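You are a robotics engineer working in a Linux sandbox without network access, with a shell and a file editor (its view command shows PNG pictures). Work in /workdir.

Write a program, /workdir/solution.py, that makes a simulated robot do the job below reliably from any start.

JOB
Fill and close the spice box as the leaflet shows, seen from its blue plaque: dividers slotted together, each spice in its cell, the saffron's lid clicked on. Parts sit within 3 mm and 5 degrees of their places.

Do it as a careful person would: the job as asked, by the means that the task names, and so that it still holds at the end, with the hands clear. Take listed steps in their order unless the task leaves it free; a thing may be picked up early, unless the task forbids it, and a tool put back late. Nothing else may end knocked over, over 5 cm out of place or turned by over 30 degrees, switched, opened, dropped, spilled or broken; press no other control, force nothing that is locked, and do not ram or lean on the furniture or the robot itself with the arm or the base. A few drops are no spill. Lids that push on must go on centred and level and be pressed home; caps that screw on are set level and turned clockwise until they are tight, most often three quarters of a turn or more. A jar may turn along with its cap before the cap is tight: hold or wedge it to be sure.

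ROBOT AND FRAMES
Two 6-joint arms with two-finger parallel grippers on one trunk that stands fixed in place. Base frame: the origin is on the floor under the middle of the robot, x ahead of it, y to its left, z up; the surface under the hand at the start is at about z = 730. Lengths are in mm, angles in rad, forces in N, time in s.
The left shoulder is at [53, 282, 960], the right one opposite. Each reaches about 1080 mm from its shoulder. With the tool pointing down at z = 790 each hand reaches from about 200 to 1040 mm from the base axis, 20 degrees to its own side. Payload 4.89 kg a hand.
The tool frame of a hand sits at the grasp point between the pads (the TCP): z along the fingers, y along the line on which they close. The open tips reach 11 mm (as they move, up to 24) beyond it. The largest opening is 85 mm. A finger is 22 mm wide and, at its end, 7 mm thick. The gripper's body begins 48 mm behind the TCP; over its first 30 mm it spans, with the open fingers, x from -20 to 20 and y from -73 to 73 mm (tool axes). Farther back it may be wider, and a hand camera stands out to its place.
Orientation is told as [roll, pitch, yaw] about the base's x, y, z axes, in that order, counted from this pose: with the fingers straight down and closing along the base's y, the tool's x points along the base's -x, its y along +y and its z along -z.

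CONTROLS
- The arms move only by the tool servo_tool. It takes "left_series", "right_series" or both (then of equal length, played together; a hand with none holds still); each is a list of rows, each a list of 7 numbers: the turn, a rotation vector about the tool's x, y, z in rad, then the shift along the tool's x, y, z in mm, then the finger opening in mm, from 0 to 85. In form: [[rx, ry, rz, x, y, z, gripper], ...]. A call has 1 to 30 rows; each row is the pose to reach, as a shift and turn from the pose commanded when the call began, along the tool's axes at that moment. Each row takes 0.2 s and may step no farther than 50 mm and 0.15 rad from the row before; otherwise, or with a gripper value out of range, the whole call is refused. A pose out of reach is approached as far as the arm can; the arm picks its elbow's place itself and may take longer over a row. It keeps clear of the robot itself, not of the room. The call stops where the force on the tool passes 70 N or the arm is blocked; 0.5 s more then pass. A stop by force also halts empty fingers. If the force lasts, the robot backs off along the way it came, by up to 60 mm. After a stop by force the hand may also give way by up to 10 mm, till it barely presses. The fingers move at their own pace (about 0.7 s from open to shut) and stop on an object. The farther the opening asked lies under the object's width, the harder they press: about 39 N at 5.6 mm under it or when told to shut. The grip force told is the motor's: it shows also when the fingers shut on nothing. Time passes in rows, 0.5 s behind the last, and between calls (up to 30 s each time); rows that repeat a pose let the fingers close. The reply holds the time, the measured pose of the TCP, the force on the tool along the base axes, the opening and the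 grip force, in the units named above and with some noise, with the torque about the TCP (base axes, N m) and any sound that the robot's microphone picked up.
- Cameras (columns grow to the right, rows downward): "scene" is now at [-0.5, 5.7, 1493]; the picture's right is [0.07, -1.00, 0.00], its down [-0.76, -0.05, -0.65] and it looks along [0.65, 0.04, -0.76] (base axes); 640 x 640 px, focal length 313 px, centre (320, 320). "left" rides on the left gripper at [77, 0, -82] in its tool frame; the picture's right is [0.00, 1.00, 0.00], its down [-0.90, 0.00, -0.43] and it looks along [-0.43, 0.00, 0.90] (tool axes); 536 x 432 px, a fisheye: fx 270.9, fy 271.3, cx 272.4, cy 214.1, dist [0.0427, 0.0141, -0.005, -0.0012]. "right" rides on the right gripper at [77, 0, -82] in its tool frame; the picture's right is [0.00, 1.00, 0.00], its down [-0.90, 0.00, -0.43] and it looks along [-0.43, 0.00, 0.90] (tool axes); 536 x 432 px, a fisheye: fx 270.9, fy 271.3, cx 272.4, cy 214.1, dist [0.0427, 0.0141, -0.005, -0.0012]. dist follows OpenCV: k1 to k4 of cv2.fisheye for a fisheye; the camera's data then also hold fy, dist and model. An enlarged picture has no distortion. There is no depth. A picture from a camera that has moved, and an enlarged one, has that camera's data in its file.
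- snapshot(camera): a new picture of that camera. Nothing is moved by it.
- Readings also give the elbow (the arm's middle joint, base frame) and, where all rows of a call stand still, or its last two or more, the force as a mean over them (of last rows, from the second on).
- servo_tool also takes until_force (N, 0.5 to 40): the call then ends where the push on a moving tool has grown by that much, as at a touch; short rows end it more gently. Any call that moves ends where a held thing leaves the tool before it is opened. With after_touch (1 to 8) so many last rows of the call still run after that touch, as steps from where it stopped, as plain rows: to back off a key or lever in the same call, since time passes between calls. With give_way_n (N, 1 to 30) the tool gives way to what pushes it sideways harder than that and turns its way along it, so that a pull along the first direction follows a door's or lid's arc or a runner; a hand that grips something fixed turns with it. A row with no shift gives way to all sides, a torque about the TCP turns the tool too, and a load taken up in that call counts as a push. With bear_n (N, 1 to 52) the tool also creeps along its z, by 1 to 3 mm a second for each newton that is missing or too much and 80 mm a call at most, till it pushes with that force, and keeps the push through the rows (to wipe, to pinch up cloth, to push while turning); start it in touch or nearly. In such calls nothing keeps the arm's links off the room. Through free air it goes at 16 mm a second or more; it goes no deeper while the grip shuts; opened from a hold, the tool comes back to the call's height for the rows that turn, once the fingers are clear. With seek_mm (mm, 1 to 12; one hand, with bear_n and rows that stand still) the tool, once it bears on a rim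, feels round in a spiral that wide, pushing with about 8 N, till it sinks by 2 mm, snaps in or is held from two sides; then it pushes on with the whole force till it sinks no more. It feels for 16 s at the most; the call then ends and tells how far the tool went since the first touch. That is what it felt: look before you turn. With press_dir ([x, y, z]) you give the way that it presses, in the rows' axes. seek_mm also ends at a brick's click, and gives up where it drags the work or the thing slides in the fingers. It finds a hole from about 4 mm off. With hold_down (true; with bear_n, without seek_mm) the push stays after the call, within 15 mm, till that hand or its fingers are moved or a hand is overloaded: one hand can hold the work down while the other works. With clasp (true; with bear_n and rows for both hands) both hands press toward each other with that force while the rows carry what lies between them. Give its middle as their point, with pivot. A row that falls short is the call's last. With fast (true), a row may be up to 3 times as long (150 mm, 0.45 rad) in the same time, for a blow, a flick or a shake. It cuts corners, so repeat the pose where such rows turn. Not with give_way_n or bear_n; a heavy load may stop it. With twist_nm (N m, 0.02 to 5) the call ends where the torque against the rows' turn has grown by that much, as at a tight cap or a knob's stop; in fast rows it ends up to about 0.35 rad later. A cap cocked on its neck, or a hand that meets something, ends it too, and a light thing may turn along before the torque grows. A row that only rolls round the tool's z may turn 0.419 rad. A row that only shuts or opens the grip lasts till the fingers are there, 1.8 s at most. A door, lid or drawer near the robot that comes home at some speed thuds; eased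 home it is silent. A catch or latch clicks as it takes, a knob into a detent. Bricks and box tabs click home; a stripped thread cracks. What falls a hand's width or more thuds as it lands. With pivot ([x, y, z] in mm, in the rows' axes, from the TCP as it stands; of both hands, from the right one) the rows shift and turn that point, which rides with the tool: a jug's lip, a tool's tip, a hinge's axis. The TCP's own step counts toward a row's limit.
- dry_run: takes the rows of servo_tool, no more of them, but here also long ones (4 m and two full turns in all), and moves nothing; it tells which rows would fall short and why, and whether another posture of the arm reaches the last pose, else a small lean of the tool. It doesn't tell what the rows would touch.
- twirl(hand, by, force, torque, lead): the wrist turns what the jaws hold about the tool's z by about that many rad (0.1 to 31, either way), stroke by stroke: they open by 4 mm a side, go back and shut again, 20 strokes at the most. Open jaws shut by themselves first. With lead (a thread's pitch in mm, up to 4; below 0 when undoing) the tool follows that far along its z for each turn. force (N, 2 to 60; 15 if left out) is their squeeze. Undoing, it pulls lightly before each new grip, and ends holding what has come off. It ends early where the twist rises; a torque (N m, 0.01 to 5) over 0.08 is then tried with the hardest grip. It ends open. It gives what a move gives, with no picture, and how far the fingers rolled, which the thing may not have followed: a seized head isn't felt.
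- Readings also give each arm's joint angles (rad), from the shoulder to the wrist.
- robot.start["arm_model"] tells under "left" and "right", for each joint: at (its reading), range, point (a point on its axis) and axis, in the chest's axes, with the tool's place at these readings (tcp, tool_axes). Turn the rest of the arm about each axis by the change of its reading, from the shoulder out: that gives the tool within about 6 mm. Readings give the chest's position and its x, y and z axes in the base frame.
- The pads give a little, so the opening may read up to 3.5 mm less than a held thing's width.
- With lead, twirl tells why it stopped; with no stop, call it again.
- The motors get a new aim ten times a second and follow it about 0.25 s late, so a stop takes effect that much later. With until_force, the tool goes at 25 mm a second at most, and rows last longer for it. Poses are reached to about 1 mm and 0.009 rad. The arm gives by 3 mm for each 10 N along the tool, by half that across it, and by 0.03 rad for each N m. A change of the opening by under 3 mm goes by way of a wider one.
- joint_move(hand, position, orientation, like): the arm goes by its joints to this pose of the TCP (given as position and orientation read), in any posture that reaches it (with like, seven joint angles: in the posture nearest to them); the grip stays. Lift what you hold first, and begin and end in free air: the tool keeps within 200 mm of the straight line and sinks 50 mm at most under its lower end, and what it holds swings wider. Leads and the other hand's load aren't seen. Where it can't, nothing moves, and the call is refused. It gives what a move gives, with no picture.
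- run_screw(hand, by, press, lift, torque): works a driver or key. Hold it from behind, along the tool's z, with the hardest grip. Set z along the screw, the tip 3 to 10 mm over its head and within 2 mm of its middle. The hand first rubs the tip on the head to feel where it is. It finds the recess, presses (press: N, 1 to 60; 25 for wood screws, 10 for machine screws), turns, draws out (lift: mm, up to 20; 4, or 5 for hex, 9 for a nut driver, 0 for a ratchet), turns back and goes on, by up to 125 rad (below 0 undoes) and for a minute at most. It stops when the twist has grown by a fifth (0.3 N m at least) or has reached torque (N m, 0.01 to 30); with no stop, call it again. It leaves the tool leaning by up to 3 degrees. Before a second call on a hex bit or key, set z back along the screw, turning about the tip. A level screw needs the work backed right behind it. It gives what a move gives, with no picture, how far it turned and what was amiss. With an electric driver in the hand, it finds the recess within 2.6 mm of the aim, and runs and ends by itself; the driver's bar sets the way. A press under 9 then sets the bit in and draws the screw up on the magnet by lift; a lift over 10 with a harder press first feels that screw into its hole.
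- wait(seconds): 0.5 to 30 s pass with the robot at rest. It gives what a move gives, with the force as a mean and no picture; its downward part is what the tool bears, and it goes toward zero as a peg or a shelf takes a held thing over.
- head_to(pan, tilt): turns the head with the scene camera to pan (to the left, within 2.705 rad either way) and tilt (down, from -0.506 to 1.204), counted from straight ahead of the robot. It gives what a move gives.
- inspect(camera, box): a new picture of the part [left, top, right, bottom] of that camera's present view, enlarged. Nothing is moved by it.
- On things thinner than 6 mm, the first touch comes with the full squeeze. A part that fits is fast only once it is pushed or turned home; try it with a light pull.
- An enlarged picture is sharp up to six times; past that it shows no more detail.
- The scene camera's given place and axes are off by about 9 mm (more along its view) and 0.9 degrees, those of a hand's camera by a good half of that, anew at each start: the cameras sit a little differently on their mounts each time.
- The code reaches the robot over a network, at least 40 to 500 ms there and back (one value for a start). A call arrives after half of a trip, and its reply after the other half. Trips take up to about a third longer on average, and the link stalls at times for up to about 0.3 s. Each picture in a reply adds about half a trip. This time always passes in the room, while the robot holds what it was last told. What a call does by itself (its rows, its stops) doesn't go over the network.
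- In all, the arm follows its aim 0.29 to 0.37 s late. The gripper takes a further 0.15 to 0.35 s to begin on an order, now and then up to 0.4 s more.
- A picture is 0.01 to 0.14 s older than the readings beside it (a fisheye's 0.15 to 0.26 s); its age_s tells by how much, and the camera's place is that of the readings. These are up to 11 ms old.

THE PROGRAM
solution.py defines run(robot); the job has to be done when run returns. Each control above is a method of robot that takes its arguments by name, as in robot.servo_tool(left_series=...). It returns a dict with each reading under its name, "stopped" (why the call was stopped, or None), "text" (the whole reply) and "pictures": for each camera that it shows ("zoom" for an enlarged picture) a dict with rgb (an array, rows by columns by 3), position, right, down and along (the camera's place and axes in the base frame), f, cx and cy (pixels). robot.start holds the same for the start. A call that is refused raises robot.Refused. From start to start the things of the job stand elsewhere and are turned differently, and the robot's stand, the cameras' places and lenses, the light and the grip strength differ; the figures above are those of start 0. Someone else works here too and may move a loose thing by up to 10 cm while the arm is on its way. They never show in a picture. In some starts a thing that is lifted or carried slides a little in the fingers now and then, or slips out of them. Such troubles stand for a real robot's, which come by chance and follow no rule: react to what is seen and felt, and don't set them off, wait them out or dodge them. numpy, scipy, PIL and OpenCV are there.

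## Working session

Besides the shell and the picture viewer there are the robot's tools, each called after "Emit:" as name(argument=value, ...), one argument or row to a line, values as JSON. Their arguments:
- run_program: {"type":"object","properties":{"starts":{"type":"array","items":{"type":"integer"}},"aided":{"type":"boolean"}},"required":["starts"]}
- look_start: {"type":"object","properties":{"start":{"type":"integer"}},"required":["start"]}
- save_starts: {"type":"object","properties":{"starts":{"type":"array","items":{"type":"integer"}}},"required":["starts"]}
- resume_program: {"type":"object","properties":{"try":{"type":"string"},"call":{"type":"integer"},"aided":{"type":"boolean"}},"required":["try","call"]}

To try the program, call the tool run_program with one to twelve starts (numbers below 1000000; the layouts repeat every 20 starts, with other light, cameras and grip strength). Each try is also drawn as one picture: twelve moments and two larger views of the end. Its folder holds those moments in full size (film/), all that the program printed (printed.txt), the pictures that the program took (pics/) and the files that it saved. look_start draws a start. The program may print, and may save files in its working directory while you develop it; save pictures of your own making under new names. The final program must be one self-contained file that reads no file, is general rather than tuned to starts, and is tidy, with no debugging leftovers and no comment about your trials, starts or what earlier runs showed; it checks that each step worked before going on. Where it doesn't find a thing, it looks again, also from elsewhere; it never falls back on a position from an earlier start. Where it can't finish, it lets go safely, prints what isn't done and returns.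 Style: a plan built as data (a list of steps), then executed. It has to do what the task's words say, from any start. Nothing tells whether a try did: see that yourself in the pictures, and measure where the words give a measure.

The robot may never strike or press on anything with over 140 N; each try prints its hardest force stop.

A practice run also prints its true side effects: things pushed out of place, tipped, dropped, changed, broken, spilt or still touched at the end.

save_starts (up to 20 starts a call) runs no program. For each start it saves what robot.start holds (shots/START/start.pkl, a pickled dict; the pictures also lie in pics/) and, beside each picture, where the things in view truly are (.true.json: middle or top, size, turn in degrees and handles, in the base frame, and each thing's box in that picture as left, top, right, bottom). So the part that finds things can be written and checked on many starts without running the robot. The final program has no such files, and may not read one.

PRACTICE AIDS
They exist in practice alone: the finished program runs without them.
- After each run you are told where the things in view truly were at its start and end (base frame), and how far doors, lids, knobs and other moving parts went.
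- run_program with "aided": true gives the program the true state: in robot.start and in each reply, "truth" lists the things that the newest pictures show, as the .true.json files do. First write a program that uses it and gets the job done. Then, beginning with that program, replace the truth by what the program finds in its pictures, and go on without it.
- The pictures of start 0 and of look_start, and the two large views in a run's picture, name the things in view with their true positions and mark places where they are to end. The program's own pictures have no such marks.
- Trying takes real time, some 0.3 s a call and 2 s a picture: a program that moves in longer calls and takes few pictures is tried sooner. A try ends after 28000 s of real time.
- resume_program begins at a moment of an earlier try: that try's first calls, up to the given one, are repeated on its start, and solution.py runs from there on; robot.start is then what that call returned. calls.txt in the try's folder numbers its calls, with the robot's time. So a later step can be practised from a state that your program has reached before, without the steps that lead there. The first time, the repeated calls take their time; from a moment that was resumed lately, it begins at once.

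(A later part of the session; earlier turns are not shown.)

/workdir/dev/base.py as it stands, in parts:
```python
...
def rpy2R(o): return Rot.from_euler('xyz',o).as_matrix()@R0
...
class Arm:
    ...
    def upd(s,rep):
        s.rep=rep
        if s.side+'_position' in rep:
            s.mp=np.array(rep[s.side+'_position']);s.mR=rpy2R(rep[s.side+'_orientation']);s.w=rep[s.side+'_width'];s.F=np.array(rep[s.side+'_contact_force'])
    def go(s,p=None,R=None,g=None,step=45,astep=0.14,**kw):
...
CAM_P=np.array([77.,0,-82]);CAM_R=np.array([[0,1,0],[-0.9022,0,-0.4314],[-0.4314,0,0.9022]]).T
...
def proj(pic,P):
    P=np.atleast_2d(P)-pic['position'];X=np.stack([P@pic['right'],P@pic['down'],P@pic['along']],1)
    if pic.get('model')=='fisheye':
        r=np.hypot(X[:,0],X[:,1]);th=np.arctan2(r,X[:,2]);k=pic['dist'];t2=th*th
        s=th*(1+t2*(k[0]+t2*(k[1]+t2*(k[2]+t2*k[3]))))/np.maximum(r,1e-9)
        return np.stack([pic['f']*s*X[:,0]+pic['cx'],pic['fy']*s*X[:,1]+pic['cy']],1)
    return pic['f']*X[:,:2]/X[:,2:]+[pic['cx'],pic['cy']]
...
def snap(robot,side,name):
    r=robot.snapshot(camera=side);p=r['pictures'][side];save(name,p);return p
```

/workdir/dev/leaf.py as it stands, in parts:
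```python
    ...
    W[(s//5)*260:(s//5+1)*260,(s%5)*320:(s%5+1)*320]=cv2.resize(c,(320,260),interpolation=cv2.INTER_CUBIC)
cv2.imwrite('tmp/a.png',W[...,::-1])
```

Emit:
run_program(
  starts=[0],
  aided=true,
)

```text
start 0: the program ran to its end; ended at 139 s after 108 calls; force stops 0; side effects: none; picture: runs/005_start0/film.png
truly, at the start (base frame, mm): spice box middle [619.0, 70.0, 748.0], turned -90.0 degrees; dark divider middle [423.0, 343.0, 750.0], turned -129.0 degrees; dark divider middle [447.0, 324.0, 750.0], turned -129.0 degrees; pale divider middle [470.0, 305.0, 750.0], turned -129.0 degrees; pale divider middle [494.0, 287.0, 750.0], turned -129.0 degrees; turmeric cup middle [597.0, -240.0, 753.0], turned 123.0 degrees; chilli cup middle [593.0, -316.0, 753.0], turned 83.0 degrees; cumin cup middle [446.0, -164.0, 753.0], turned 38.0 degrees; cardamom cup middle [544.0, -104.0, 753.0], turned -25.0 degrees; saffron cup middle [498.0, -242.0, 753.0], turned -6.0 degrees; salt cup middle [725.0, -104.0, 753.0], turned 179.0 degrees; nigella cup middle [445.0, 116.0, 753.0], turned 5.0 degrees; rose petal cup middle [766.0, 175.0, 753.0], turned -20.0 degrees; sumac cup middle [672.0, -174.0, 753.0], turned -5.0 degrees; spice box lid middle [810.0, 358.0, 761.0], turned -87.0 degrees; saffron cup lid middle [718.0, -289.0, 736.0], turned 111.0 degrees
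truly, at the end (base frame, mm): spice box middle [619.0, 70.0, 748.0], turned -90.0 degrees; dark divider middle [423.0, 343.0, 750.0], turned -129.0 degrees; dark divider middle [447.0, 324.0, 750.0], turned -129.0 degrees; pale divider middle [470.0, 305.0, 750.0], turned -129.0 degrees; pale divider middle [494.0, 287.0, 750.0], turned -129.0 degrees; turmeric cup middle [597.0, -240.0, 753.0], turned 123.0 degrees; chilli cup middle [593.0, -316.0, 753.0], turned 83.0 degrees; cumin cup middle [446.0, -164.0, 753.0], turned 38.0 degrees; cardamom cup middle [544.0, -104.0, 753.0], turned -25.0 degrees; saffron cup middle [498.0, -242.0, 753.0], turned -6.0 degrees; salt cup middle [725.0, -104.0, 753.0], turned 179.0 degrees; nigella cup middle [445.0, 116.0, 753.0], turned 5.0 degrees; rose petal cup middle [766.0, 175.0, 753.0], turned -20.0 degrees; sumac cup middle [672.0, -174.0, 753.0], turned -5.0 degrees; spice box lid middle [810.0, 358.0, 761.0], turned -87.0 degrees; saffron cup lid middle [718.0, -289.0, 736.0], turned 111.0 degrees
  0.07,  0.79]), array([0. , 1.9, 0.4]))
   wait (array([-0.34,  0.27,  0.89]), array([ 0.,  0., -1.]))
   wait (array([-0.34,  0.27,  0.89]), array([ 0.,  0., -1.]))
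   corr (array([ 0.66,  0.17, -0.41]), array([ 0.,  0., -1.]))
   corr (array([-0.24, -0.83, -0.11]), array([ 0.,  0., -1.]))
   corr (array([-0.54,  0.17, -0.41]), array([ 0.,  0., -1.]))
   wait (array([-0.44,  0.17, -0.31]), array([ 0.,  0., -1.]))
   cam [ 75.87   0.61 -81.83] [-4.301e-01 -7.000e-04  9.028e-01]
right 2 [673. 125. 978.] None 84.3 (array([ 0.35, -0.64, -0.8 ]), array([-0. ,  2.8, -4. ]))
   wait (array([ 0.25, -0.64, -0.7 ]), array([-0.7,  2.1, -2. ]))
   wait (array([ 0.25, -0.64, -0.7 ]), array([-0.7,  2.1, -2. ]))
   corr (array([0.15, 0.26, 0.1 ]), array([-1.4,  1.4, -2. ]))
   corr (array([-1.05,  0.36,  0.4 ]), array([ 0.1, -7.1,  6. ]))
   corr (array([ 0.25, -0.54,  0.  ]), array([ 0.7,  2.1, -2. ]))
   wait (array([ 0.15, -0.64,  0.2 ]), array([ 0.7,  2.1, -2. ]))
   cam [ 76.3    1.27 -81.52] [-0.4306 -0.0021  0.9026]
right 3 [660.  28. 854.] None 96.0 (array([ 0.07, -0.65,  0.16]), array([-2.8,  1.4,  1.6]))
   wait (array([-0.03, -0.55,  0.06]), array([-2.8,  1.4,  3.6]))
   cam [ 78.04   0.19 -81.48] [-4.315e-01 -3.000e-04  9.021e-01]
right 4 [619.  21. 889.] None 100.4 (array([ 0.56, -0.17,  0.09]), array([ 0. ,  2.9, -2.1]))
   wait (array([ 0.46, -0.17, -0.01]), array([-2. ,  4.8,  0.5]))
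   cam [ 77.47  -0.72 -81.23] [-0.4287  0.0015  0.9035]
right 5 [618. 130. 994.] None 106.0 (array([-0.77,  1.1 , -2.04]), array([0., 2., 0.]))
   wait (array([-1.17,  1.  , -1.44]), array([ 2. ,  1. , -2.4]))
   cam [ 77.6    1.04 -81.34] [-4.312e-01 -6.000e-04  9.023e-01]
right 6 [656.  30. 878.] None 109.7 (array([-0.4,  1.3,  1.1]), array([ 2.,  2., -2.]))
   wait (array([-0.2,  1.3,  0.6]), array([ 0.,  2., -2.]))
   cam [ 77.57   1.15 -81.35] [-4.318e-01 -2.000e-04  9.019e-01]
right 7 [539.  92. 954.] None 113.2 (array([ 0.93, -1.12, -0.02]), array([ 1.1, -4.8, -2.1]))
   wait (array([ 1.03, -1.12, -0.22]), array([ 1. , -2.6, -0.4]))
   cam [ 78.11   0.68 -81.94] [-4.308e-01  3.000e-04  9.025e-01]
0.3 [ 0.2 -0.1  0.1]
0.3 [ 0.2 -0.1  0.2]
0.3 [ 0.2 -0.1  0.2]
-0.3 [ 0.2 -0.1  0.2]
-0.3 [ 0.2 -0.1  0.2]
-0.3 [-0.7 -0.1  0. ]
-0.3 [-0.6  0.  -0.1]
1 [0.1 0.2 0. ]
-1 [-0.7  0.1  0.3]
0.3 [-0.8  0.9  0. ]
0.3 [-0.8  0.9  0. ]
0.3 [-0.8  0.9  0. ]
-0.3 [-0.6  0.2 -0.7]
-0.3 [-0.6  0.2 -0.7]
-0.3 [-0.6  0.1  0.5]
-0.3 [-0.6  0.1  0.5]
1 [-0.8  0.9  0.2]
-1 [-0.8  0.   0.2]
```

```bash
cd /workdir; cat runs/005_start0/printed.txt
```

```text
left 0 [668.  70. 889.] None 2.7 (array([ 0.17, -1.5 ,  0.09]), array([ 1.9, -0. , -0.6]))
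   wait (array([ 0.07, -0.3 ,  0.29]), array([ 1.9, -0. , -0.6]))
   wait (array([ 0.07, -0.4 ,  0.29]), array([ 1.9, -0. , -0.6]))
   corr (array([-0.03, -0.3 ,  0.29]), array([1.9, 0. , 1.4]))
   corr (array([ 0.27,  0.2 , -0.51]), array([-6.7, -2. ,  0.1]))
   corr (array([-0.03,  0.5 ,  0.39]), array([3.8, 0. , 0.8]))
   wait (array([0.07, 0.3 , 0.39]), array([ 1.9, -1. , -0.6]))
   cam [ 7.778e+01  6.000e-02 -8.224e+01] [-4.312e-01  4.000e-04  9.022e-01]
left 1 [619. 119. 889.] None 15.3 (array([-0.54,  0.17,  0.09]), array([-5. ,  0.9,  3.7]))
   wait (array([-0.44,  0.07,  0.19]), array([-6. ,  1.9,  0.4]))
   wait (array([-0.44,  0.07,  0.29]), array([-6. ,  1.9,  0.4]))
   corr (array([0.66, 0.17, 0.29]), array([3. , 1. , 0.7]))
   corr (array([-0.24, -0.03, -0.91]), array([3. , 1. , 0.7]))
   corr (array([-0.24,  0.17,  0.39]), array([3. , 1. , 0.7]))
   wait (array([-0.24,  0.17,  0.29]), array([3. , 1. , 0.7]))
   cam [ 77.32   0.59 -82.48] [-4.310e-01 -5.000e-04  9.024e-01]
left 2 [673. 125. 978.] None 25.9 (array([-0.65,  0.16,  0.7 ]), array([ 0.7, -0.7,  1. ]))
   wait (array([-0.65,  0.16,  0.6 ]), array([ 0.7, -0.7,  1. ]))
   wait (array([-0.65,  0.16,  0.6 ]), array([ 0.7, -0.7,  1. ]))
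   corr (array([ 0.55,  0.26, -0.6 ]), array([2.1, 0.7, 1. ]))
   corr (array([-0.65, -0.04,  0.3 ]), array([ 0.7, -0.7,  1. ]))
   corr (array([ 0.75, -1.04,  0.1 ]), array([ 0.7, -0.7,  1. ]))
   wait (array([ 0.75, -1.04,  0.2 ]), array([ 0.7, -0.7,  1. ]))
   cam [ 77.13   0.64 -82.88] [-4.299e-01  1.000e-04  9.028e-01]
left 3 [660.  28. 854.] None 37.7 (array([ 0.07, -0.55,  0.36]), array([-2. ,  3.5, -0.2]))
   wait (array([ 0.17, -0.35,  0.36]), array([-3.4,  2.1,  1.8]))
   cam [ 77.84  -0.44 -82.64] [-0.431   0.0011  0.9023]
left 4 [619.  21. 889.] None 42.1 (array([-0.74,  0.43, -0.11]), array([-2. , -1. , -6.3]))
   wait (array([-0.64,  0.33, -0.21]), array([-0.,  0., -2.]))
   cam [ 77.47  -1.06 -82.28] [-0.4306  0.0014  0.9026]
left 5 [618. 130. 994.] None 47.7 (array([-0.07,  0.9 ,  0.66]), array([-1. ,  3. ,  5.2]))
   wait (array([0.03, 0.6 , 0.56]), array([-1. ,  3. ,  4.2]))
   cam [ 7.813e+01  6.000e-02 -8.244e+01] [-0.4317 -0.0012  0.902 ]
left 6 [656.  30. 878.] None 51.2 (array([1.6, 1. , 1. ]), array([2., 7., 4.]))
   wait (array([1.6, 1.4, 0.9]), array([-2.,  4.,  3.]))
   cam [ 7.773e+01 -3.000e-02 -8.269e+01] [-0.4315  0.001   0.9021]
left 7 [539.  92. 954.] None 55.0 (array([ 0.03,  0.18, -0.42]), array([-1.8,  0.7,  1.4]))
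   wait (array([ 0.13,  0.18, -0.42]), array([-1.8,  0.7, -0.6]))
   cam [ 77.15  -0.22 -83.01] [-0.4316  0.0016  0.902 ]
right 0 [668.  70. 889.] None 62.0 (array([1.57, 2.2 , 2.39]), array([-1.9, -3. ,  2.6]))
   wait (array([1.57, 2.  , 2.79]), array([-1.9, -5. ,  2.6]))
   wait (array([1.57, 2.  , 2.69]), array([-1.9, -5. ,  2.6]))
   corr (array([-0.73, -0.4 , -0.61]), array([-1.9,  4. ,  2.6]))
   corr (array([-0.83, -0.8 , -0.71]), array([ 6.7,  4. , -7.1]))
   corr (array([ 0.27, -0.3 , -0.41]), array([ 0., -5.,  2.]))
   wait (array([ 0.27, -0.5 , -0.41]), array([ 0., -5.,  2.]))
   cam [ 77.67   0.9  -81.23] [-4.315e-01 -6.000e-04  9.021e-01]
right 1 [619. 119. 889.] None 73.7 (array([-0.34,  0.07,  0.79]), array([0. , 1.9, 0.4]))
   wait (array([-0.34,  0.27,  0.89]), array([ 0.,  0., -1.]))
   wait (array([-0.34,  0.27,  0.89]), array([ 0.,  0., -1.]))
   corr (array([ 0.66,  0.17, -0.41]), array([ 0.,  0., -1.]))
   corr (array([-0.24, -0.83, -0.11]), array([ 0.,  0., -1.]))
   corr (array([-0.54,  0.17, -0.41]), array([ 0.,  0., -1.]))
   wait (array([-0.44,  0.17, -0.31]), array([ 0.,  0., -1.]))
   cam [ 75.87   0.61 -81.83] [-4.301e-01 -7.000e-04  9.028e-01]
right 2 [673. 125. 978.] None 84.3 (array([ 0.35, -0.64, -0.8 ]), array([-0. ,  2.8, -4. ]))
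   wait (array([ 0.25, -0.64, -0.7 ]), array([-0.7,  2.1, -2. ]))
   wait (array([ 0.25, -0.64, -0.7 ]), array([-0.7,  2.1, -2. ]))
   corr (array([0.15, 0.26, 0.1 ]), array([-1.4,  1.4, -2. ]))
   corr (array([-1.05,  0.36,  0.4 ]), array([ 0.1, -7.1,  6. ]))
   corr (array([ 0.25, -0.54,  0.  ]), array([ 0.7,  2.1, -2. ]))
   wait (array([ 0.15, -0.64,  0.2 ]), array([ 0.7,  2.1, -2. ]))
   cam [ 76.3    1.27 -81.52] [-0.4306 -0.0021  0.9026]
right 3 [660.  28. 854.] None 96.0 (array([ 0.07, -0.65,  0.16]), array([-2.8,  1.4,  1.6]))
   wait (array([-0.03, -0.55,  0.06]), array([-2.8,  1.4,  3.6]))
   cam [ 78.04   0.19 -81.48] [-4.315e-01 -3.000e-04  9.021e-01]
right 4 [619.  21. 889.] None 100.4 (array([ 0.56, -0.17,  0.09]), array([ 0. ,  2.9, -2.1]))
   wait (array([ 0.46, -0.17, -0.01]), array([-2. ,  4.8,  0.5]))
   cam [ 77.47  -0.72 -81.23] [-0.4287  0.0015  0.9035]
right 5 [618. 130. 994.] None 106.0 (array([-0.77,  1.1 , -2.04]), array([0., 2., 0.]))
   wait (array([-1.17,  1.  , -1.44]), array([ 2. ,  1. , -2.4]))
   cam [ 77.6    1.04 -81.34] [-4.312e-01 -6.000e-04  9.023e-01]
right 6 [656.  30. 878.] None 109.7 (array([-0.4,  1.3,  1.1]), array([ 2.,  2., -2.]))
   wait (array([-0.2,  1.3,  0.6]), array([ 0.,  2., -2.]))
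   cam [ 77.57   1.15 -81.35] [-4.318e-01 -2.000e-04  9.019e-01]
right 7 [539.  92. 954.] None 113.2 (array([ 0.93, -1.12, -0.02]), array([ 1.1, -4.8, -2.1]))
   wait (array([ 1.03, -1.12, -0.22]), array([ 1. , -2.6, -0.4]))
   cam [ 78.11   0.68 -81.94] [-4.308e-01  3.000e-04  9.025e-01]
0.3 [ 0.2 -0.1  0.1]
0.3 [ 0.2 -0.1  0.2]
0.3 [ 0.2 -0.1  0.2]
-0.3 [ 0.2 -0.1  0.2]
-0.3 [ 0.2 -0.1  0.2]
-0.3 [-0.7 -0.1  0. ]
-0.3 [-0.6  0.  -0.1]
1 [0.1 0.2 0. ]
-1 [-0.7  0.1  0.3]
0.3 [-0.8  0.9  0. ]
0.3 [-0.8  0.9  0. ]
0.3 [-0.8  0.9  0. ]
-0.3 [-0.6  0.2 -0.7]
-0.3 [-0.6  0.2 -0.7]
-0.3 [-0.6  0.1  0.5]
-0.3 [-0.6  0.1  0.5]
1 [-0.8  0.9  0.2]
-1 [-0.8  0.   0.2]
```

```bash
cd /workdir; cat > dev/ba0.py <<'EOF'
import sys;sys.path.insert(0,'dev')
from base import *
from scipy.optimize import least_squares
from scipy.ndimage import map_coordinates,gaussian_filter1d
def fix(pic,x):
    q=dict(pic);Rc=np.stack([pic['right'],pic['down'],pic['along']],1)
    U,_,V=np.linalg.svd(Rc);Rc=U@V
    q['position']=pic['position']+Rc@x[:3];Rn=Rc@Rot.from_rotvec(x[3:6]/1000).as_matrix()
    q['right'],q['down'],q['along']=Rn.T
    if len(x)>6:
        q['f']=pic['f']*(1+x[6]/1000)
        if 'fy' in q:q['fy']=pic['fy']*(1+x[6]/1000)
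    return q
def model(b,a,z,zb=730):
    t=np.linspace(-88,88,45);out=[]
    for k in range(4):
        an=b[2]/1000+k*np.pi/2;n=np.array([np.cos(an),np.sin(an),0]);e=np.array([-n[1],n[0],0])
        tt=t[np.abs(t)>36] if k==2 else t
        out.append((np.array([b[0],b[1],z])+a*n+tt[:,None]*e,n,e))
    return out
def find(pic,q,P,n,e,w):
    uv=proj(q,P);T=proj(q,P+e)-uv;T/=np.linalg.norm(T,axis=1)[:,None];N=np.stack([-T[:,1],T[:,0]],1)
    N*=np.sign(((proj(q,P+n)-uv)*N).sum(1))[:,None]
    s=np.arange(-w,w+.01,0.25);g=pic['rgb'].astype(float).mean(2)
    prof=0
    for o in (-1,0,1):
        X=uv[:,None]+s[None,:,None]*N[:,None]+o*T[:,None];prof=prof+map_coordinates(g,[X[...,1],X[...,0]],order=1,mode='nearest')/3
    d=gaussian_filter1d(prof,2.5,axis=1,order=1)*4;i=np.clip(d.argmax(1),1,len(s)-2);r=np.arange(len(i))
    a,b,c=d[r,i-1],d[r,i],d[r,i+1];o=s[i]+0.25*np.clip((a-c)/(2*(a-2*b+c)-1e-9),-1,1)
    ok=(b>12)&(uv>w).all(1)&(uv[:,0]<g.shape[1]-w)&(uv[:,1]<g.shape[0]-w)
    return uv+o[:,None]*N,N,ok
if __name__=='__main__':
  for side in('left','right'):
    for kind in ('','z'):
        pics=[pickle.load(open(f'runs/005_start0/{side}{k}{kind}.pkl','rb')) for k in range(5 if kind else 7)]
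        x=np.array([0,0,0,0,0,0,0,619,70,0,99.5,760.])
        for w in (14,8,4,3,3):
            obs=[[find(p,fix(p,x[:7]),*m,w) for m in model(x[7:10],x[10],x[11])] for p in pics]
            def res(x,per=False):
                out=[]
                for p,ob in zip(pics,obs):
                    q=fix(p,x[:7]);out.append([((proj(q,m[0])-o[0])*o[1]).sum(1)[o[2]] for m,o in zip(model(x[7:10],x[10],x[11]),ob)])
                if per:return out
                return np.concatenate([np.concatenate(o) for o in out]+[[x[6]*3]])
            x=least_squares(res,x,loss='soft_l1',f_scale=0.3).x
        print(side,kind,x.round(2),np.median(np.abs(res(x))))
        for o in res(x,True):print('   ',[f'{np.median(a):.2f}/{np.median(np.abs(a-np.median(a))):.2f}' if len(a) else '-' for a in o])
EOF
python3 dev/ba0.py
```

```text
left  [-2.3900e+00 -4.5600e+00 -6.4900e+00 -1.0910e+01 -3.1100e+00 -3.5700e+00
  1.0000e-02  6.1953e+02  7.0200e+01 -1.7000e-01  9.9210e+01  7.6142e+02] 0.11583526177687252
    ['-0.10/0.07', '-0.06/0.10', '0.36/0.10', '0.04/0.11']
    ['0.11/0.08', '0.01/0.08', '0.03/0.09', '-0.15/0.14']
    ['-0.01/0.04', '0.09/0.05', '0.28/0.06', '0.08/0.09']
    ['0.05/0.07', '0.06/0.08', '0.15/0.06', '-0.07/0.05']
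    ['0.24/0.09', '-0.08/0.05', '0.14/0.12', '0.06/0.11']
    ['0.01/0.10', '-0.10/0.11', '-0.25/0.23', '-0.07/0.08']
    ['-0.09/0.16', '-0.25/0.08', '-0.02/0.05', '-0.03/0.07']
left z [ -2.6   -4.19  -6.42  -8.48  -3.75  -2.57   0.   619.57  70.21  -1.09
  99.17 761.47] 0.08532356186738559
    ['-0.11/0.05', '-0.08/0.05', '0.47/0.09', '-0.01/0.09']
    ['0.11/0.04', '0.01/0.04', '-0.04/0.06', '-0.19/0.15']
    ['0.06/0.02', '-0.03/0.02', '0.05/0.02', '-0.01/0.09']
    ['0.07/0.03', '-0.05/0.02', '0.18/0.06', '-0.11/0.06']
    ['0.23/0.04', '-0.11/0.03', '-0.03/0.09', '0.05/0.03']
right  [ 1.0500e+00  1.6100e+00 -3.6900e+00 -1.0100e+00  1.1380e+01 -5.3100e+00
  3.0000e-02  6.1951e+02  7.0940e+01 -1.4900e+00  9.9050e+01  7.6005e+02] 0.10307538128655169
    ['0.12/0.08', '0.02/0.09', '-0.00/0.08', '-0.12/0.09']
    ['-0.04/0.05', '-0.16/0.05', '0.03/0.09', '-0.03/0.10']
    ['-0.05/0.06', '0.01/0.06', '0.24/0.09', '0.05/0.12']
    ['0.05/0.04', '0.09/0.06', '0.12/0.04', '-0.12/0.06']
    ['-0.02/0.09', '0.09/0.06', '0.21/0.07', '0.11/0.19']
    ['-0.05/0.05', '-0.03/0.09', '-0.19/0.05', '-0.02/0.10']
    ['0.11/0.12', '-0.19/0.03', '-0.05/0.07', '0.11/0.06']
right z [ 1.1600e+00  1.6400e+00 -4.2400e+00 -3.6000e-01  9.6100e+00 -4.0100e+00
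  0.0000e+00  6.1954e+02  7.0950e+01 -2.8800e+00  9.9220e+01  7.6025e+02] 0.07705012875766051
    ['0.15/0.06', '0.03/0.03', '-0.03/0.03', '-0.16/0.04']
    ['0.01/0.04', '-0.18/0.04', '-0.03/0.06', '0.04/0.10']
    ['0.09/0.04', '-0.05/0.03', '0.09/0.03', '-0.00/0.12']
    ['0.07/0.02', '-0.00/0.04', '0.06/0.10', '-0.08/0.04']
    ['-0.10/0.04', '-0.00/0.04', '0.24/0.04', '0.03/0.09']
```

```bash
cd /workdir; cat dev/base.py > solution.py; cat >> solution.py <<'EOF'
def campose(robot,side):
    pic=robot.snapshot(camera=side)['pictures'][side]
    Rc=np.stack([pic['right'],pic['down'],pic['along']],1);U,_,V=np.linalg.svd(Rc@CAM_R.T);R=U@V
    return pic['position']-R@CAM_P,R
def show(robot,A,tag,p0,R0_):
    p,R=campose(robot,A.side)
    print(tag,'cmd',(A.p-p0).round(2),'read',(A.mp-p0).round(2),'cam',(p-p0).round(2),'rot cmd',(Rot.from_matrix(A.R@R0_.T).as_rotvec()*1000).round(1),'read',(Rot.from_matrix(A.mR@R0_.T).as_rotvec()*1000).round(1),'cam',(Rot.from_matrix(R@R0_.T).as_rotvec()*1000).round(1),A.rep[A.side+'_joint angles'])
def run(robot):
    np.set_printoptions(suppress=True,linewidth=200)
    L=Arm(robot,'left');Rr=Arm(robot,'right')
    A=L;p0=np.array([619,70,850.]);R=rpy2R([0,0,0])
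    A.go(p0,R);show(robot,A,'go',p0,R);A.upd(robot.wait(seconds=1));show(robot,A,'wait',p0,R)
    for ax in (0,1):
      for d in [0.3,0.3,0.3,0.3,0.3,-0.3,-0.3,-0.3,-0.3,-0.3]:
        A.go(A.p+d*np.eye(3)[ax]);show(robot,A,d,p0,R)
    for d in [2,2,2,2,2,-2,-2,-2,-2,-2]:
        A.go(None,Rot.from_rotvec([0,0,d/1000]).as_matrix()@A.R);show(robot,A,d,p0,R)
    for k in range(4):
        A.go(A.p+[0,0,-10],step=2.5);show(robot,A,'down',p0,R)
    A.go([619,70,900]);A.go([620,260,900])
    for g in (85,50,25,5):
        A.go([620,260,765],R,g);A.go()
        r=A.go([620,260,738],step=1,until_force=3);print(g,r['stopped'],A.mp,A.F,A.w);show(robot,A,'touch',np.array([620,260,730]),R)
        A.go([620,260,765]);show(robot,A,'up',np.array([620,260,730]),R)
    print(r['text'])
    A.go([620,260,850],R,0);A.go();A.go();snap(robot,'left','shut')
EOF
```

```text
(no output)
```

Emit:
run_program(
  starts=[0],
  aided=true,
)

```text
start 0: the program ran to its end; ended at 107 s after 102 calls; force stops 0; side effects: none; picture: runs/006_start0/film.png
truly, at the start (base frame, mm): spice box middle [619.0, 70.0, 748.0], turned -90.0 degrees; dark divider middle [423.0, 343.0, 750.0], turned -129.0 degrees; dark divider middle [447.0, 324.0, 750.0], turned -129.0 degrees; pale divider middle [470.0, 305.0, 750.0], turned -129.0 degrees; pale divider middle [494.0, 287.0, 750.0], turned -129.0 degrees; turmeric cup middle [597.0, -240.0, 753.0], turned 123.0 degrees; chilli cup middle [593.0, -316.0, 753.0], turned 83.0 degrees; cumin cup middle [446.0, -164.0, 753.0], turned 38.0 degrees; cardamom cup middle [544.0, -104.0, 753.0], turned -25.0 degrees; saffron cup middle [498.0, -242.0, 753.0], turned -6.0 degrees; salt cup middle [725.0, -104.0, 753.0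], turned 179.0 degrees; nigella cup middle [445.0, 116.0, 753.0], turned 5.0 degrees; rose petal cup middle [766.0, 175.0, 753.0], turned -20.0 degrees; sumac cup middle [672.0, -174.0, 753.0], turned -5.0 degrees; spice box lid middle [810.0, 358.0, 761.0], turned -87.0 degrees; saffron cup lid middle [718.0, -289.0, 736.0], turned 111.0 degrees
truly, at the end (base frame, mm): spice box middle [619.0, 70.0, 748.0], turned -90.0 degrees; dark divider middle [423.0, 343.0, 750.0], turned -129.0 degrees; dark divider middle [447.0, 324.0, 750.0], turned -129.0 degrees; pale divider middle [470.0, 305.0, 750.0], turned -129.0 degrees; pale divider middle [494.0, 287.0, 750.0], turned -129.0 degrees; turmeric cup middle [597.0, -240.0, 753.0], turned 123.0 degrees; chilli cup middle [593.0, -316.0, 753.0], turned 83.0 degrees; cumin cup middle [446.0, -164.0, 753.0], turned 38.0 degrees; cardamom cup middle [544.0, -104.0, 753.0], turned -25.0 degrees; saffron cup middle [498.0, -242.0, 753.0], turned -6.0 degrees; salt cup middle [725.0, -104.0, 753.0], turned 179.0 degrees; nigella cup middle [445.0, 116.0, 753.0], turned 5.0 degrees; rose petal cup middle [766.0, 175.0, 753.0], turned -20.0 degrees; sumac cup middle [672.0, -174.0, 753.0], turned -5.0 degrees; spice box lid middle [810.0, 358.0, 761.0], turned -87.0 degrees; saffron cup lid middle [718.0, -289.0, 736.0], turned 111.0 degrees
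ies on the row's line, as far along as the tool got [620.8 259.9 751. ] [-0.3  0.4  0.4] 50.4
touch cmd [ 0.8 -0.1 21. ] read [ 0.8 -0.1 21. ] cam [-0.03  0.39 21.57] rot cmd [0. 0. 0.] read [0. 0. 0.] cam [-0.1  0.4 -0.1] [0.045, 0.597, 0.0, 1.922, 2.519, 1.571, 0.045]
up cmd [ 0.  0. 35.] read [ 0.4 -0.1 34.9] cam [ 0.08  0.37 35.68] rot cmd [0. 0. 0.] read [0. 0. 0.] cam [-0.2  0.3 -0.2] [0.045, 0.569, 0.0, 1.92, 2.487, 1.571, 0.045]
25 stopped in row 14 (left hand): the force on the tool changed by as much as was asked; the commanded pose now lies on the row's line, as far along as the tool got [620.1 260.7 753.8] [-0.1 -0.1 -0.3] 25.2
touch cmd [ 0.1  0.7 23.8] read [ 0.1  0.7 23.8] cam [-0.43  0.97 24.58] rot cmd [0. 0. 0.] read [0. 0. 0.] cam [-0.1  0.3 -0.3] [0.045, 0.59, 0.0, 1.923, 2.513, 1.571, 0.045]
up cmd [ 0.  0. 35.] read [ 0.4 -0.2 33.6] cam [-0.21 -0.33 34.69] rot cmd [0. 0. 0.] read [0. 0. 0.] cam [-0.1  0.1 -0.3] [0.047, 0.571, 0.0, 1.92, 2.491, 1.571, 0.047]
5 stopped in row 13 (left hand): the force on the tool changed by as much as was asked; the commanded pose now lies on the row's line, as far along as the tool got [620.  259.  754.2] [-0.7  0.1 -0.6] 4.8
touch cmd [ 0.  -1.  24.2] read [ 0.  -1.  24.2] cam [-0.74 -0.83 24.86] rot cmd [0. 0. 0.] read [0. 0. 0.] cam [-0.1  0.5 -0.3] [0.047, 0.59, 0.0, 1.923, 2.512, 1.571, 0.047]
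up cmd [ 0.  0. 35.] read [ 0.   0.4 34.7] cam [-0.83  0.45 35.58] rot cmd [0. 0. 0.] read [0. 0. 0.] cam [-0.3  0.3 -0.3] [0.045, 0.567, 0.0, 1.922, 2.489, 1.571, 0.045]
clock: 100.1
left_position: [620.0, 259.0, 754.2]
left_orientation: [0.0, 0.0, 0.0]
left_contact_force: [-0.7, 0.1, -0.6]
left_wrist_torque: [0.0, 0.02, -0.03]
left_width: 4.8
left_gripper_force: 0.0
left_joint angles: [0.047, 0.59, 0.0, 1.923, 2.512, 1.571, 0.047]
left_elbow: [293.2, 401.7, 1313.2]
right_position: [563.3, -310.8, 1065.2]
right_orientation: [0.0, 0.0, 0.0]
right_contact_force: [0.0, -0.8, 0.2]
right_wrist_torque: [0.0, -0.02, 0.0]
right_width: 85.2
right_gripper_force: 0.1
right_joint angles: [-0.051, 0.03, 0.0, 1.74, 1.77, 1.571, -0.049]
right_elbow: [70.2, -413.4, 1385.7]
left joints allow a turn about the tool's z of: [2.967, -2.967]
chest position: [-0.2, 0.1, 960.0]
chest axes: [[1.0, 0.0, 0.0], [0.0, 1.0, 0.0], [0.0, 0.0, 1.0]]
head pan, tilt: [0.066, 0.866]
stopped in row 13 (left hand): the force on the tool changed by as much as was asked; the commanded pose now lies on the row's line, as far along as the tool got
```

```bash
cd /workdir; head -48 runs/006_start0/printed.txt
```

```text
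go cmd [0. 0. 0.] read [-1.2 -1.8  0.5] cam [-1.91 -1.5   1.29] rot cmd [0. 0. 0.] read [2. 0. 0.] cam [0.  0.1 0. ] [0.36, 0.562, 0.0, 1.627, 2.187, 1.573, 0.36]
wait cmd [0. 0. 0.] read [-1.3 -1.7  0.6] cam [-2.03 -1.61  1.18] rot cmd [0. 0. 0.] read [0. 0. 0.] cam [-0.1  0.3 -0. ] [0.358, 0.562, 0.0, 1.628, 2.189, 1.571, 0.358]
0.3 cmd [0.3 0.  0. ] read [-1.4 -0.7  0.5] cam [-1.99 -0.6   1.51] rot cmd [0. 0. 0.] read [0. 0. 0.] cam [-0.3 -0.1  0.2] [0.356, 0.56, 0.0, 1.63, 2.19, 1.571, 0.356]
0.3 cmd [0.6 0.  0. ] read [-0.3 -0.7  0.5] cam [-1.13 -0.58  1.18] rot cmd [0. 0. 0.] read [0. 0. 0.] cam [ 0.3  0.3 -0. ] [0.356, 0.562, 0.0, 1.627, 2.189, 1.571, 0.356]
0.3 cmd [0.9 0.  0. ] read [ 0.4 -0.6  0.5] cam [-0.1  -0.41  1.3 ] rot cmd [0. 0. 0.] read [0. 0. 0.] cam [ 0.1 -0.  -0.2] [0.356, 0.564, 0.0, 1.625, 2.189, 1.571, 0.356]
0.3 cmd [1.2 0.  0. ] read [ 0.4 -0.6  0.5] cam [-0.1  -0.41  1.3 ] rot cmd [0. 0. 0.] read [0. 0. 0.] cam [ 0.1 -0.  -0.2] [0.356, 0.564, 0.0, 1.625, 2.189, 1.571, 0.356]
0.3 cmd [1.5 0.  0. ] read [ 1.8 -0.6  0.5] cam [ 0.99 -0.31  1.09] rot cmd [0. 0. 0.] read [0. 0. 0.] cam [ 0.1  0.2 -0.3] [0.354, 0.565, 0.0, 1.621, 2.187, 1.571, 0.354]
-0.3 cmd [1.2 0.  0. ] read [ 1.4  0.2 -0.6] cam [0.89 0.81 0.09] rot cmd [0. 0. 0.] read [0. 0. 0.] cam [-0.   0.2  0.1] [0.353, 0.565, 0.0, 1.625, 2.19, 1.571, 0.353]
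-0.3 cmd [0.9 0.  0. ] read [ 1.4  0.2 -0.6] cam [0.89 0.7  0.09] rot cmd [0. 0. 0.] read [0. 0. 0.] cam [-0.   0.1  0. ] [0.354, 0.565, 0.0, 1.625, 2.19, 1.571, 0.353]
-0.3 cmd [0.6 0.  0. ] read [ 0.5  0.3 -0.6] cam [-0.11  0.26  0.29] rot cmd [0. 0. 0.] read [0. 0. 0.] cam [-0.   0.1 -0.5] [0.354, 0.564, 0.0, 1.627, 2.19, 1.571, 0.354]
-0.3 cmd [0.3 0.  0. ] read [ 0.5  0.4 -0.6] cam [-0.12  0.27  0.28] rot cmd [0. 0. 0.] read [0. 0. 0.] cam [-0.   0.2 -0.4] [0.354, 0.564, 0.0, 1.627, 2.19, 1.571, 0.354]
-0.3 cmd [0. 0. 0.] read [ 0.5  0.4 -0.6] cam [-0.12  0.27  0.28] rot cmd [0. 0. 0.] read [0. 0. 0.] cam [-0.   0.2 -0.4] [0.354, 0.564, 0.0, 1.627, 2.19, 1.571, 0.354]
0.3 cmd [0.  0.3 0. ] read [ 0.5  0.4 -0.6] cam [-0.12  0.27  0.28] rot cmd [0. 0. 0.] read [0. 0. 0.] cam [-0.   0.2 -0.4] [0.354, 0.564, 0.0, 1.627, 2.19, 1.571, 0.354]
0.3 cmd [0.  0.6 0. ] read [ 0.5  0.4 -0.6] cam [-0.12  0.27  0.28] rot cmd [0. 0. 0.] read [0. 0. 0.] cam [-0.   0.2 -0.4] [0.354, 0.564, 0.0, 1.627, 2.19, 1.571, 0.354]
0.3 cmd [0.  0.9 0. ] read [0.2 1.1 0.5] cam [-0.42  1.56  0.98] rot cmd [0. 0. 0.] read [0. 0. 0.] cam [-0.2  0.2 -0.3] [0.353, 0.56, 0.0, 1.628, 2.19, 1.571, 0.353]
0.3 cmd [0.  1.2 0. ] read [0.2 1.1 0.4] cam [-0.42  1.46  0.98] rot cmd [0. 0. 0.] read [0. 0. 0.] cam [-0.2  0.2 -0.3] [0.353, 0.56, 0.0, 1.628, 2.189, 1.571, 0.353]
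0.3 cmd [0.  1.5 0. ] read [0.2 1.1 0.4] cam [-0.42  1.46  0.98] rot cmd [0. 0. 0.] read [0. 0. 0.] cam [-0.2  0.2 -0.3] [0.353, 0.56, 0.0, 1.628, 2.189, 1.571, 0.353]
-0.3 cmd [0.  1.2 0. ] read [0.2 1.1 0.4] cam [-0.42  1.56  0.98] rot cmd [0. 0. 0.] read [0. 0. 0.] cam [-0.2  0.2 -0.3] [0.353, 0.56, 0.0, 1.628, 2.189, 1.571, 0.353]
-0.3 cmd [0.  0.9 0. ] read [0.2 1.1 0.4] cam [-0.42  1.46  0.98] rot cmd [0. 0. 0.] read [0. 0. 0.] cam [-0.2  0.2 -0.3] [0.353, 0.56, 0.0, 1.628, 2.189, 1.571, 0.353]
-0.3 cmd [0.  0.6 0. ] read [0.5 0.1 0.5] cam [-0.33  0.27  1.17] rot cmd [0. 0. 0.] read [0. 0. 0.] cam [ 0.   0.4 -0.4] [0.354, 0.562, 0.0, 1.627, 2.189, 1.571, 0.354]
-0.3 cmd [0.  0.3 0. ] read [-0.6  0.   0.6] cam [-1.    0.26  1.1 ] rot cmd [0. 0. 0.] read [0. 0. 0.] cam [-0.1 -0.  -0.3] [0.354, 0.56, 0.0, 1.63, 2.19, 1.571, 0.354]
-0.3 cmd [0. 0. 0.] read [-0.6  0.1  0.5] cam [-0.91  0.37  1.09] rot cmd [0. 0. 0.] read [0. 0. 0.] cam [-0.1  0.1 -0.2] [0.354, 0.56, 0.0, 1.63, 2.19, 1.571, 0.354]
2 cmd [0. 0. 0.] read [-0.6  0.1  0.5] cam [-0.91  0.37  1.09] rot cmd [0. 0. 2.] read [0. 0. 0.] cam [-0.1  0.1 -0.2] [0.354, 0.56, 0.0, 1.63, 2.19, 1.571, 0.354]
2 cmd [0. 0. 0.] read [-0.6  0.   0.5] cam [-0.91  0.37  1.09] rot cmd [0. 0. 4.] read [0. 0. 0.] cam [-0.1  0.1 -0.2] [0.354, 0.56, 0.0, 1.628, 2.19, 1.571, 0.354]
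2 cmd [0. 0. 0.] read [0.4 0.2 0.3] cam [-0.1   0.47  1.  ] rot cmd [0. 0. 6.] read [0. 0. 9.] cam [ 0.  -0.   8.7] [0.354, 0.562, 0.0, 1.627, 2.189, 1.571, 0.363]
2 cmd [0. 0. 0.] read [0.4 0.2 0.3] cam [-0.09  0.47  1.11] rot cmd [0. 0. 8.] read [0. 0. 9.] cam [ 0.  -0.1  8.7] [0.354, 0.562, 0.0, 1.627, 2.189, 1.571, 0.363]
2 cmd [0. 0. 0.] read [0.4 0.2 0.3] cam [-0.19  0.37  1.11] rot cmd [ 0.  0. 10.] read [0. 0. 9.] cam [ 0.  -0.1  8.7] [0.354, 0.562, 0.0, 1.627, 2.189, 1.571, 0.363]
-2 cmd [0. 0. 0.] read [0.4 0.2 0.3] cam [-0.09  0.47  1.11] rot cmd [0. 0. 8.] read [0. 0. 9.] cam [ 0.  -0.1  8.7] [0.354, 0.562, 0.0, 1.627, 2.189, 1.571, 0.363]
-2 cmd [0. 0. 0.] read [0.4 0.2 0.3] cam [-0.09  0.47  1.11] rot cmd [0. 0. 6.] read [0. 0. 9.] cam [ 0.  -0.1  8.7] [0.354, 0.562, 0.0, 1.627, 2.189, 1.571, 0.363]
-2 cmd [0. 0. 0.] read [0.5 0.2 0.3] cam [-0.19  0.37  1.11] rot cmd [0. 0. 4.] read [0. 0. 9.] cam [-0.  -0.1  8.7] [0.354, 0.562, 0.0, 1.627, 2.189, 1.571, 0.363]
-2 cmd [0. 0. 0.] read [0.4 0.2 0.3] cam [-0.2   0.39  1.2 ] rot cmd [0. 0. 2.] read [0. 0. 0.] cam [ 0.  -0.  -0.2] [0.354, 0.562, 0.0, 1.627, 2.189, 1.571, 0.354]
-2 cmd [0. 0. 0.] read [0.4 0.2 0.3] cam [-0.2   0.38  1.2 ] rot cmd [ 0.  0. -0.] read [0. 0. 0.] cam [-0.  -0.  -0.2] [0.354, 0.562, 0.0, 1.627, 2.189, 1.571, 0.354]
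down cmd [  0.   0. -10.] read [  0.5   0.  -10.1] cam [-0.24  0.36 -9.33] rot cmd [ 0.  0. -0.] read [0. 0. 0.] cam [-0.2  0.4 -0.3] [0.354, 0.576, 0.0, 1.635, 2.211, 1.571, 0.354]
down cmd [  0.   0. -20.] read [  0.4   0.2 -19.8] cam [ -0.11   0.39 -19.11] rot cmd [ 0.  0. -0.] read [0. 0. 0.] cam [ 0.   0.1 -0.1] [0.354, 0.592, 0.0, 1.641, 2.232, 1.571, 0.354]
down cmd [  0.   0. -30.] read [  0.1   1.  -29.7] cam [ -0.62   1.2  -28.92] rot cmd [ 0.  0. -0.] read [0. 0. 0.] cam [ 0.3  0.2 -0.4] [0.353, 0.604, 0.0, 1.649, 2.253, 1.571, 0.353]
down cmd [  0.   0. -40.] read [  0.2   0.1 -39.9] cam [ -0.39   0.07 -39.19] rot cmd [ 0.  0. -0.] read [0. 0. 0.] cam [ 0.1 -0.1 -0.5] [0.354, 0.621, 0.0, 1.655, 2.274, 1.571, 0.354]
85 stopped in row 27 (left hand): the force on the tool changed by as much as was asked; the commanded pose now lies on the row's line, as far along as the tool got [619.1 260.  740.8] [ 0.2 -0.1  1.1] 85.3
touch cmd [-0.9  0.  10.8] read [-0.9  0.  10.8] cam [-1.61  0.36 11.59] rot cmd [0. 0. 0.] read [0. 0. 0.] cam [-0.2  0.1 -0.3] [0.045, 0.616, 0.0, 1.929, 2.545, 1.571, 0.045]
up cmd [ 0.  0. 35.] read [ 0.1  0.3 35.2] cam [-0.43  0.17 35.57] rot cmd [0. 0. 0.] read [0. 0. 0.] cam [ 0.   0.4 -0.4] [0.045, 0.567, 0.0, 1.922, 2.489, 1.571, 0.045]
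50 stopped in row 16 (left hand): the force on the tool changed by as much as was asked; the commanded pose now lies on the row's line, as far along as the tool got [620.8 259.9 751. ] [-0.3  0.4  0.4] 50.4
touch cmd [ 0.8 -0.1 21. ] read [ 0.8 -0.1 21. ] cam [-0.03  0.39 21.57] rot cmd [0. 0. 0.] read [0. 0. 0.] cam [-0.1  0.4 -0.1] [0.045, 0.597, 0.0, 1.922, 2.519, 1.571, 0.045]
up cmd [ 0.  0. 35.] read [ 0.4 -0.1 34.9] cam [ 0.08  0.37 35.68] rot cmd [0. 0. 0.] read [0. 0. 0.] cam [-0.2  0.3 -0.2] [0.045, 0.569, 0.0, 1.92, 2.487, 1.571, 0.045]
25 stopped in row 14 (left hand): the force on the tool changed by as much as was asked; the commanded pose now lies on the row's line, as far along as the tool got [620.1 260.7 753.8] [-0.1 -0.1 -0.3] 25.2
touch cmd [ 0.1  0.7 23.8] read [ 0.1  0.7 23.8] cam [-0.43  0.97 24.58] rot cmd [0. 0. 0.] read [0. 0. 0.] cam [-0.1  0.3 -0.3] [0.045, 0.59, 0.0, 1.923, 2.513, 1.571, 0.045]
up cmd [ 0.  0. 35.] read [ 0.4 -0.2 33.6] cam [-0.21 -0.33 34.69] rot cmd [0. 0. 0.] read [0. 0. 0.] cam [-0.1  0.1 -0.3] [0.047, 0.571, 0.0, 1.92, 2.491, 1.571, 0.047]
5 stopped in row 13 (left hand): the force on the tool changed by as much as was asked; the commanded pose now lies on the row's line, as far along as the tool got [620.  259.  754.2] [-0.7  0.1 -0.6] 4.8
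touch cmd [ 0.  -1.  24.2] read [ 0.  -1.  24.2] cam [-0.74 -0.83 24.86] rot cmd [0. 0. 0.] read [0. 0. 0.] cam [-0.1  0.5 -0.3] [0.047, 0.59, 0.0, 1.923, 2.512, 1.571, 0.047]
up cmd [ 0.  0. 35.] read [ 0.   0.4 34.7] cam [-0.83  0.45 35.58] rot cmd [0. 0. 0.] read [0. 0. 0.] cam [-0.3  0.3 -0.3] [0.045, 0.567, 0.0, 1.922, 2.489, 1.571, 0.045]
```

```bash
cd /workdir; cat > dev/rect.py <<'EOF'
import sys;sys.path.insert(0,'dev')
from ba0 import *
CAL={'left':np.array([-2.6,-4.19,-6.42,-8.48,-3.75,-2.57]),'right':np.array([1.16,1.64,-4.24,-0.36,9.61,-4.01])}
def rect(f,side,O,U,V,ur,vr,s,gain=1.8,tick=5):
    p=fix(pickle.load(open(f,'rb')),CAL[side])
    u=np.arange(ur[0],ur[1],1/s);v=np.arange(vr[1],vr[0],-1/s)
    P=np.array(O,float)+u[None,:,None]*np.array(U,float)+v[:,None,None]*np.array(V,float)
    uv=proj(p,P.reshape(-1,3)).reshape(len(v),len(u),2).astype(np.float32)
    im=cv2.remap(p['rgb'],uv[...,0],uv[...,1],cv2.INTER_CUBIC);im=np.clip(im*gain,0,255).astype(np.uint8)[...,::-1].copy()
    for a in range(int(np.ceil(ur[0])),int(ur[1])+1):
        x=int(round((a-ur[0])*s));cv2.line(im,(x,0),(x,14 if a%tick==0 else 6),(0,255,255))
        if a%tick==0:cv2.putText(im,str(a),(x-10,28),0,0.4,(0,255,255))
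    for a in range(int(np.ceil(vr[0])),int(vr[1])+1):
        y=int(round((vr[1]-a)*s));cv2.line(im,(0,y),(14 if a%tick==0 else 6,y),(0,255,255))
        if a%tick==0:cv2.putText(im,str(a),(16,y+4),0,0.4,(0,255,255))
    return im
if __name__=='__main__':
    d='runs/004_start0/';B=[619.55,70.95]
    a=rect(d+'b2a.pkl','right',[*B,766.4],[0,1,0],[1,0,0],(-103,-78),(-103,-78),20)
    b=rect(d+'b3a.pkl','right',[*B,766.4],[0,1,0],[1,0,0],(-42,-17),(-103,-78),20)
    c=rect(d+'b1a.pkl','right',[B[0]-99.3,B[1],729.4],[0,1,0],[0,0,1],(-110,-60),(-4,46),10)
    an=np.radians(-129);e=np.array([np.cos(an),np.sin(an),0]);n=np.array([-e[1],e[0],0])
    e1=rect(d+'r1b.pkl','left',np.array([423,343,730.7])-2.5*n,e,[0,0,1],(20,95),(-5,45),10)
    e2=rect(d+'c2a.pkl','right',[446,-163,729.4],[0,1,0],[0,0,1],(-37.5,37.5),(-0,50),10,1)
    cv2.imwrite('tmp/a.png',np.vstack([np.hstack([a,b,c]),np.hstack([e1,e2])]))
EOF
python3 dev/rect.py
```

```text
(no output)
```

View /workdir/tmp/a.png

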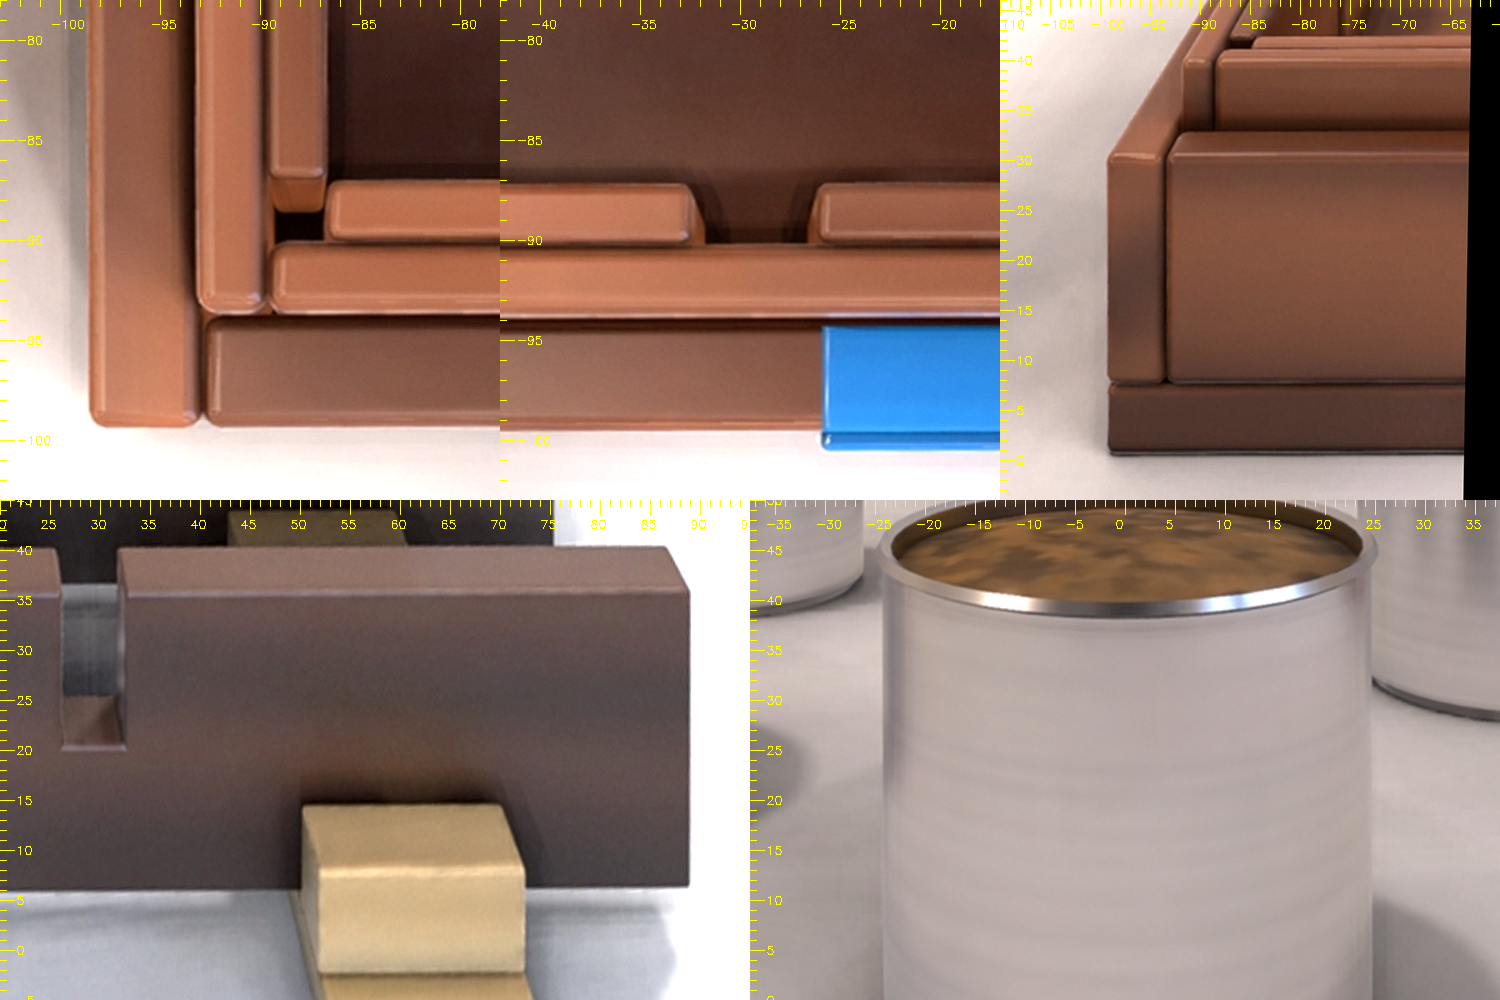

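```bash
cd /workdir; cat dev/base.py > solution.py; cat >> solution.py <<'EOF'
def run(robot):
    L=Arm(robot,'left');Rr=Arm(robot,'right')
    out=[]
    R=rpy2R([0,0.15,0])
    Rr.go([450,-400,1060])
    for A,pts in ((L,[(450,290),(620,290),(790,290)]),(Rr,[(400,-90),(590,-90),(780,-90)])):
        for x,y in pts:
            r=A.go(np.array([x,y,1130])-R@CAM_P,R)
            if r['stopped']:print(r['stopped'])
            r=robot.snapshot(camera=A.side);p=r['pictures'][A.side];p['side']=A.side;p['truth']=r.get('truth');out.append(p)
        if A is L:L.go([450,480,1060],rpy2R([0,0,0]))
    pickle.dump((robot.start['truth'],out),open('survey.pkl','wb'))
EOF
```

```text
(no output)
```

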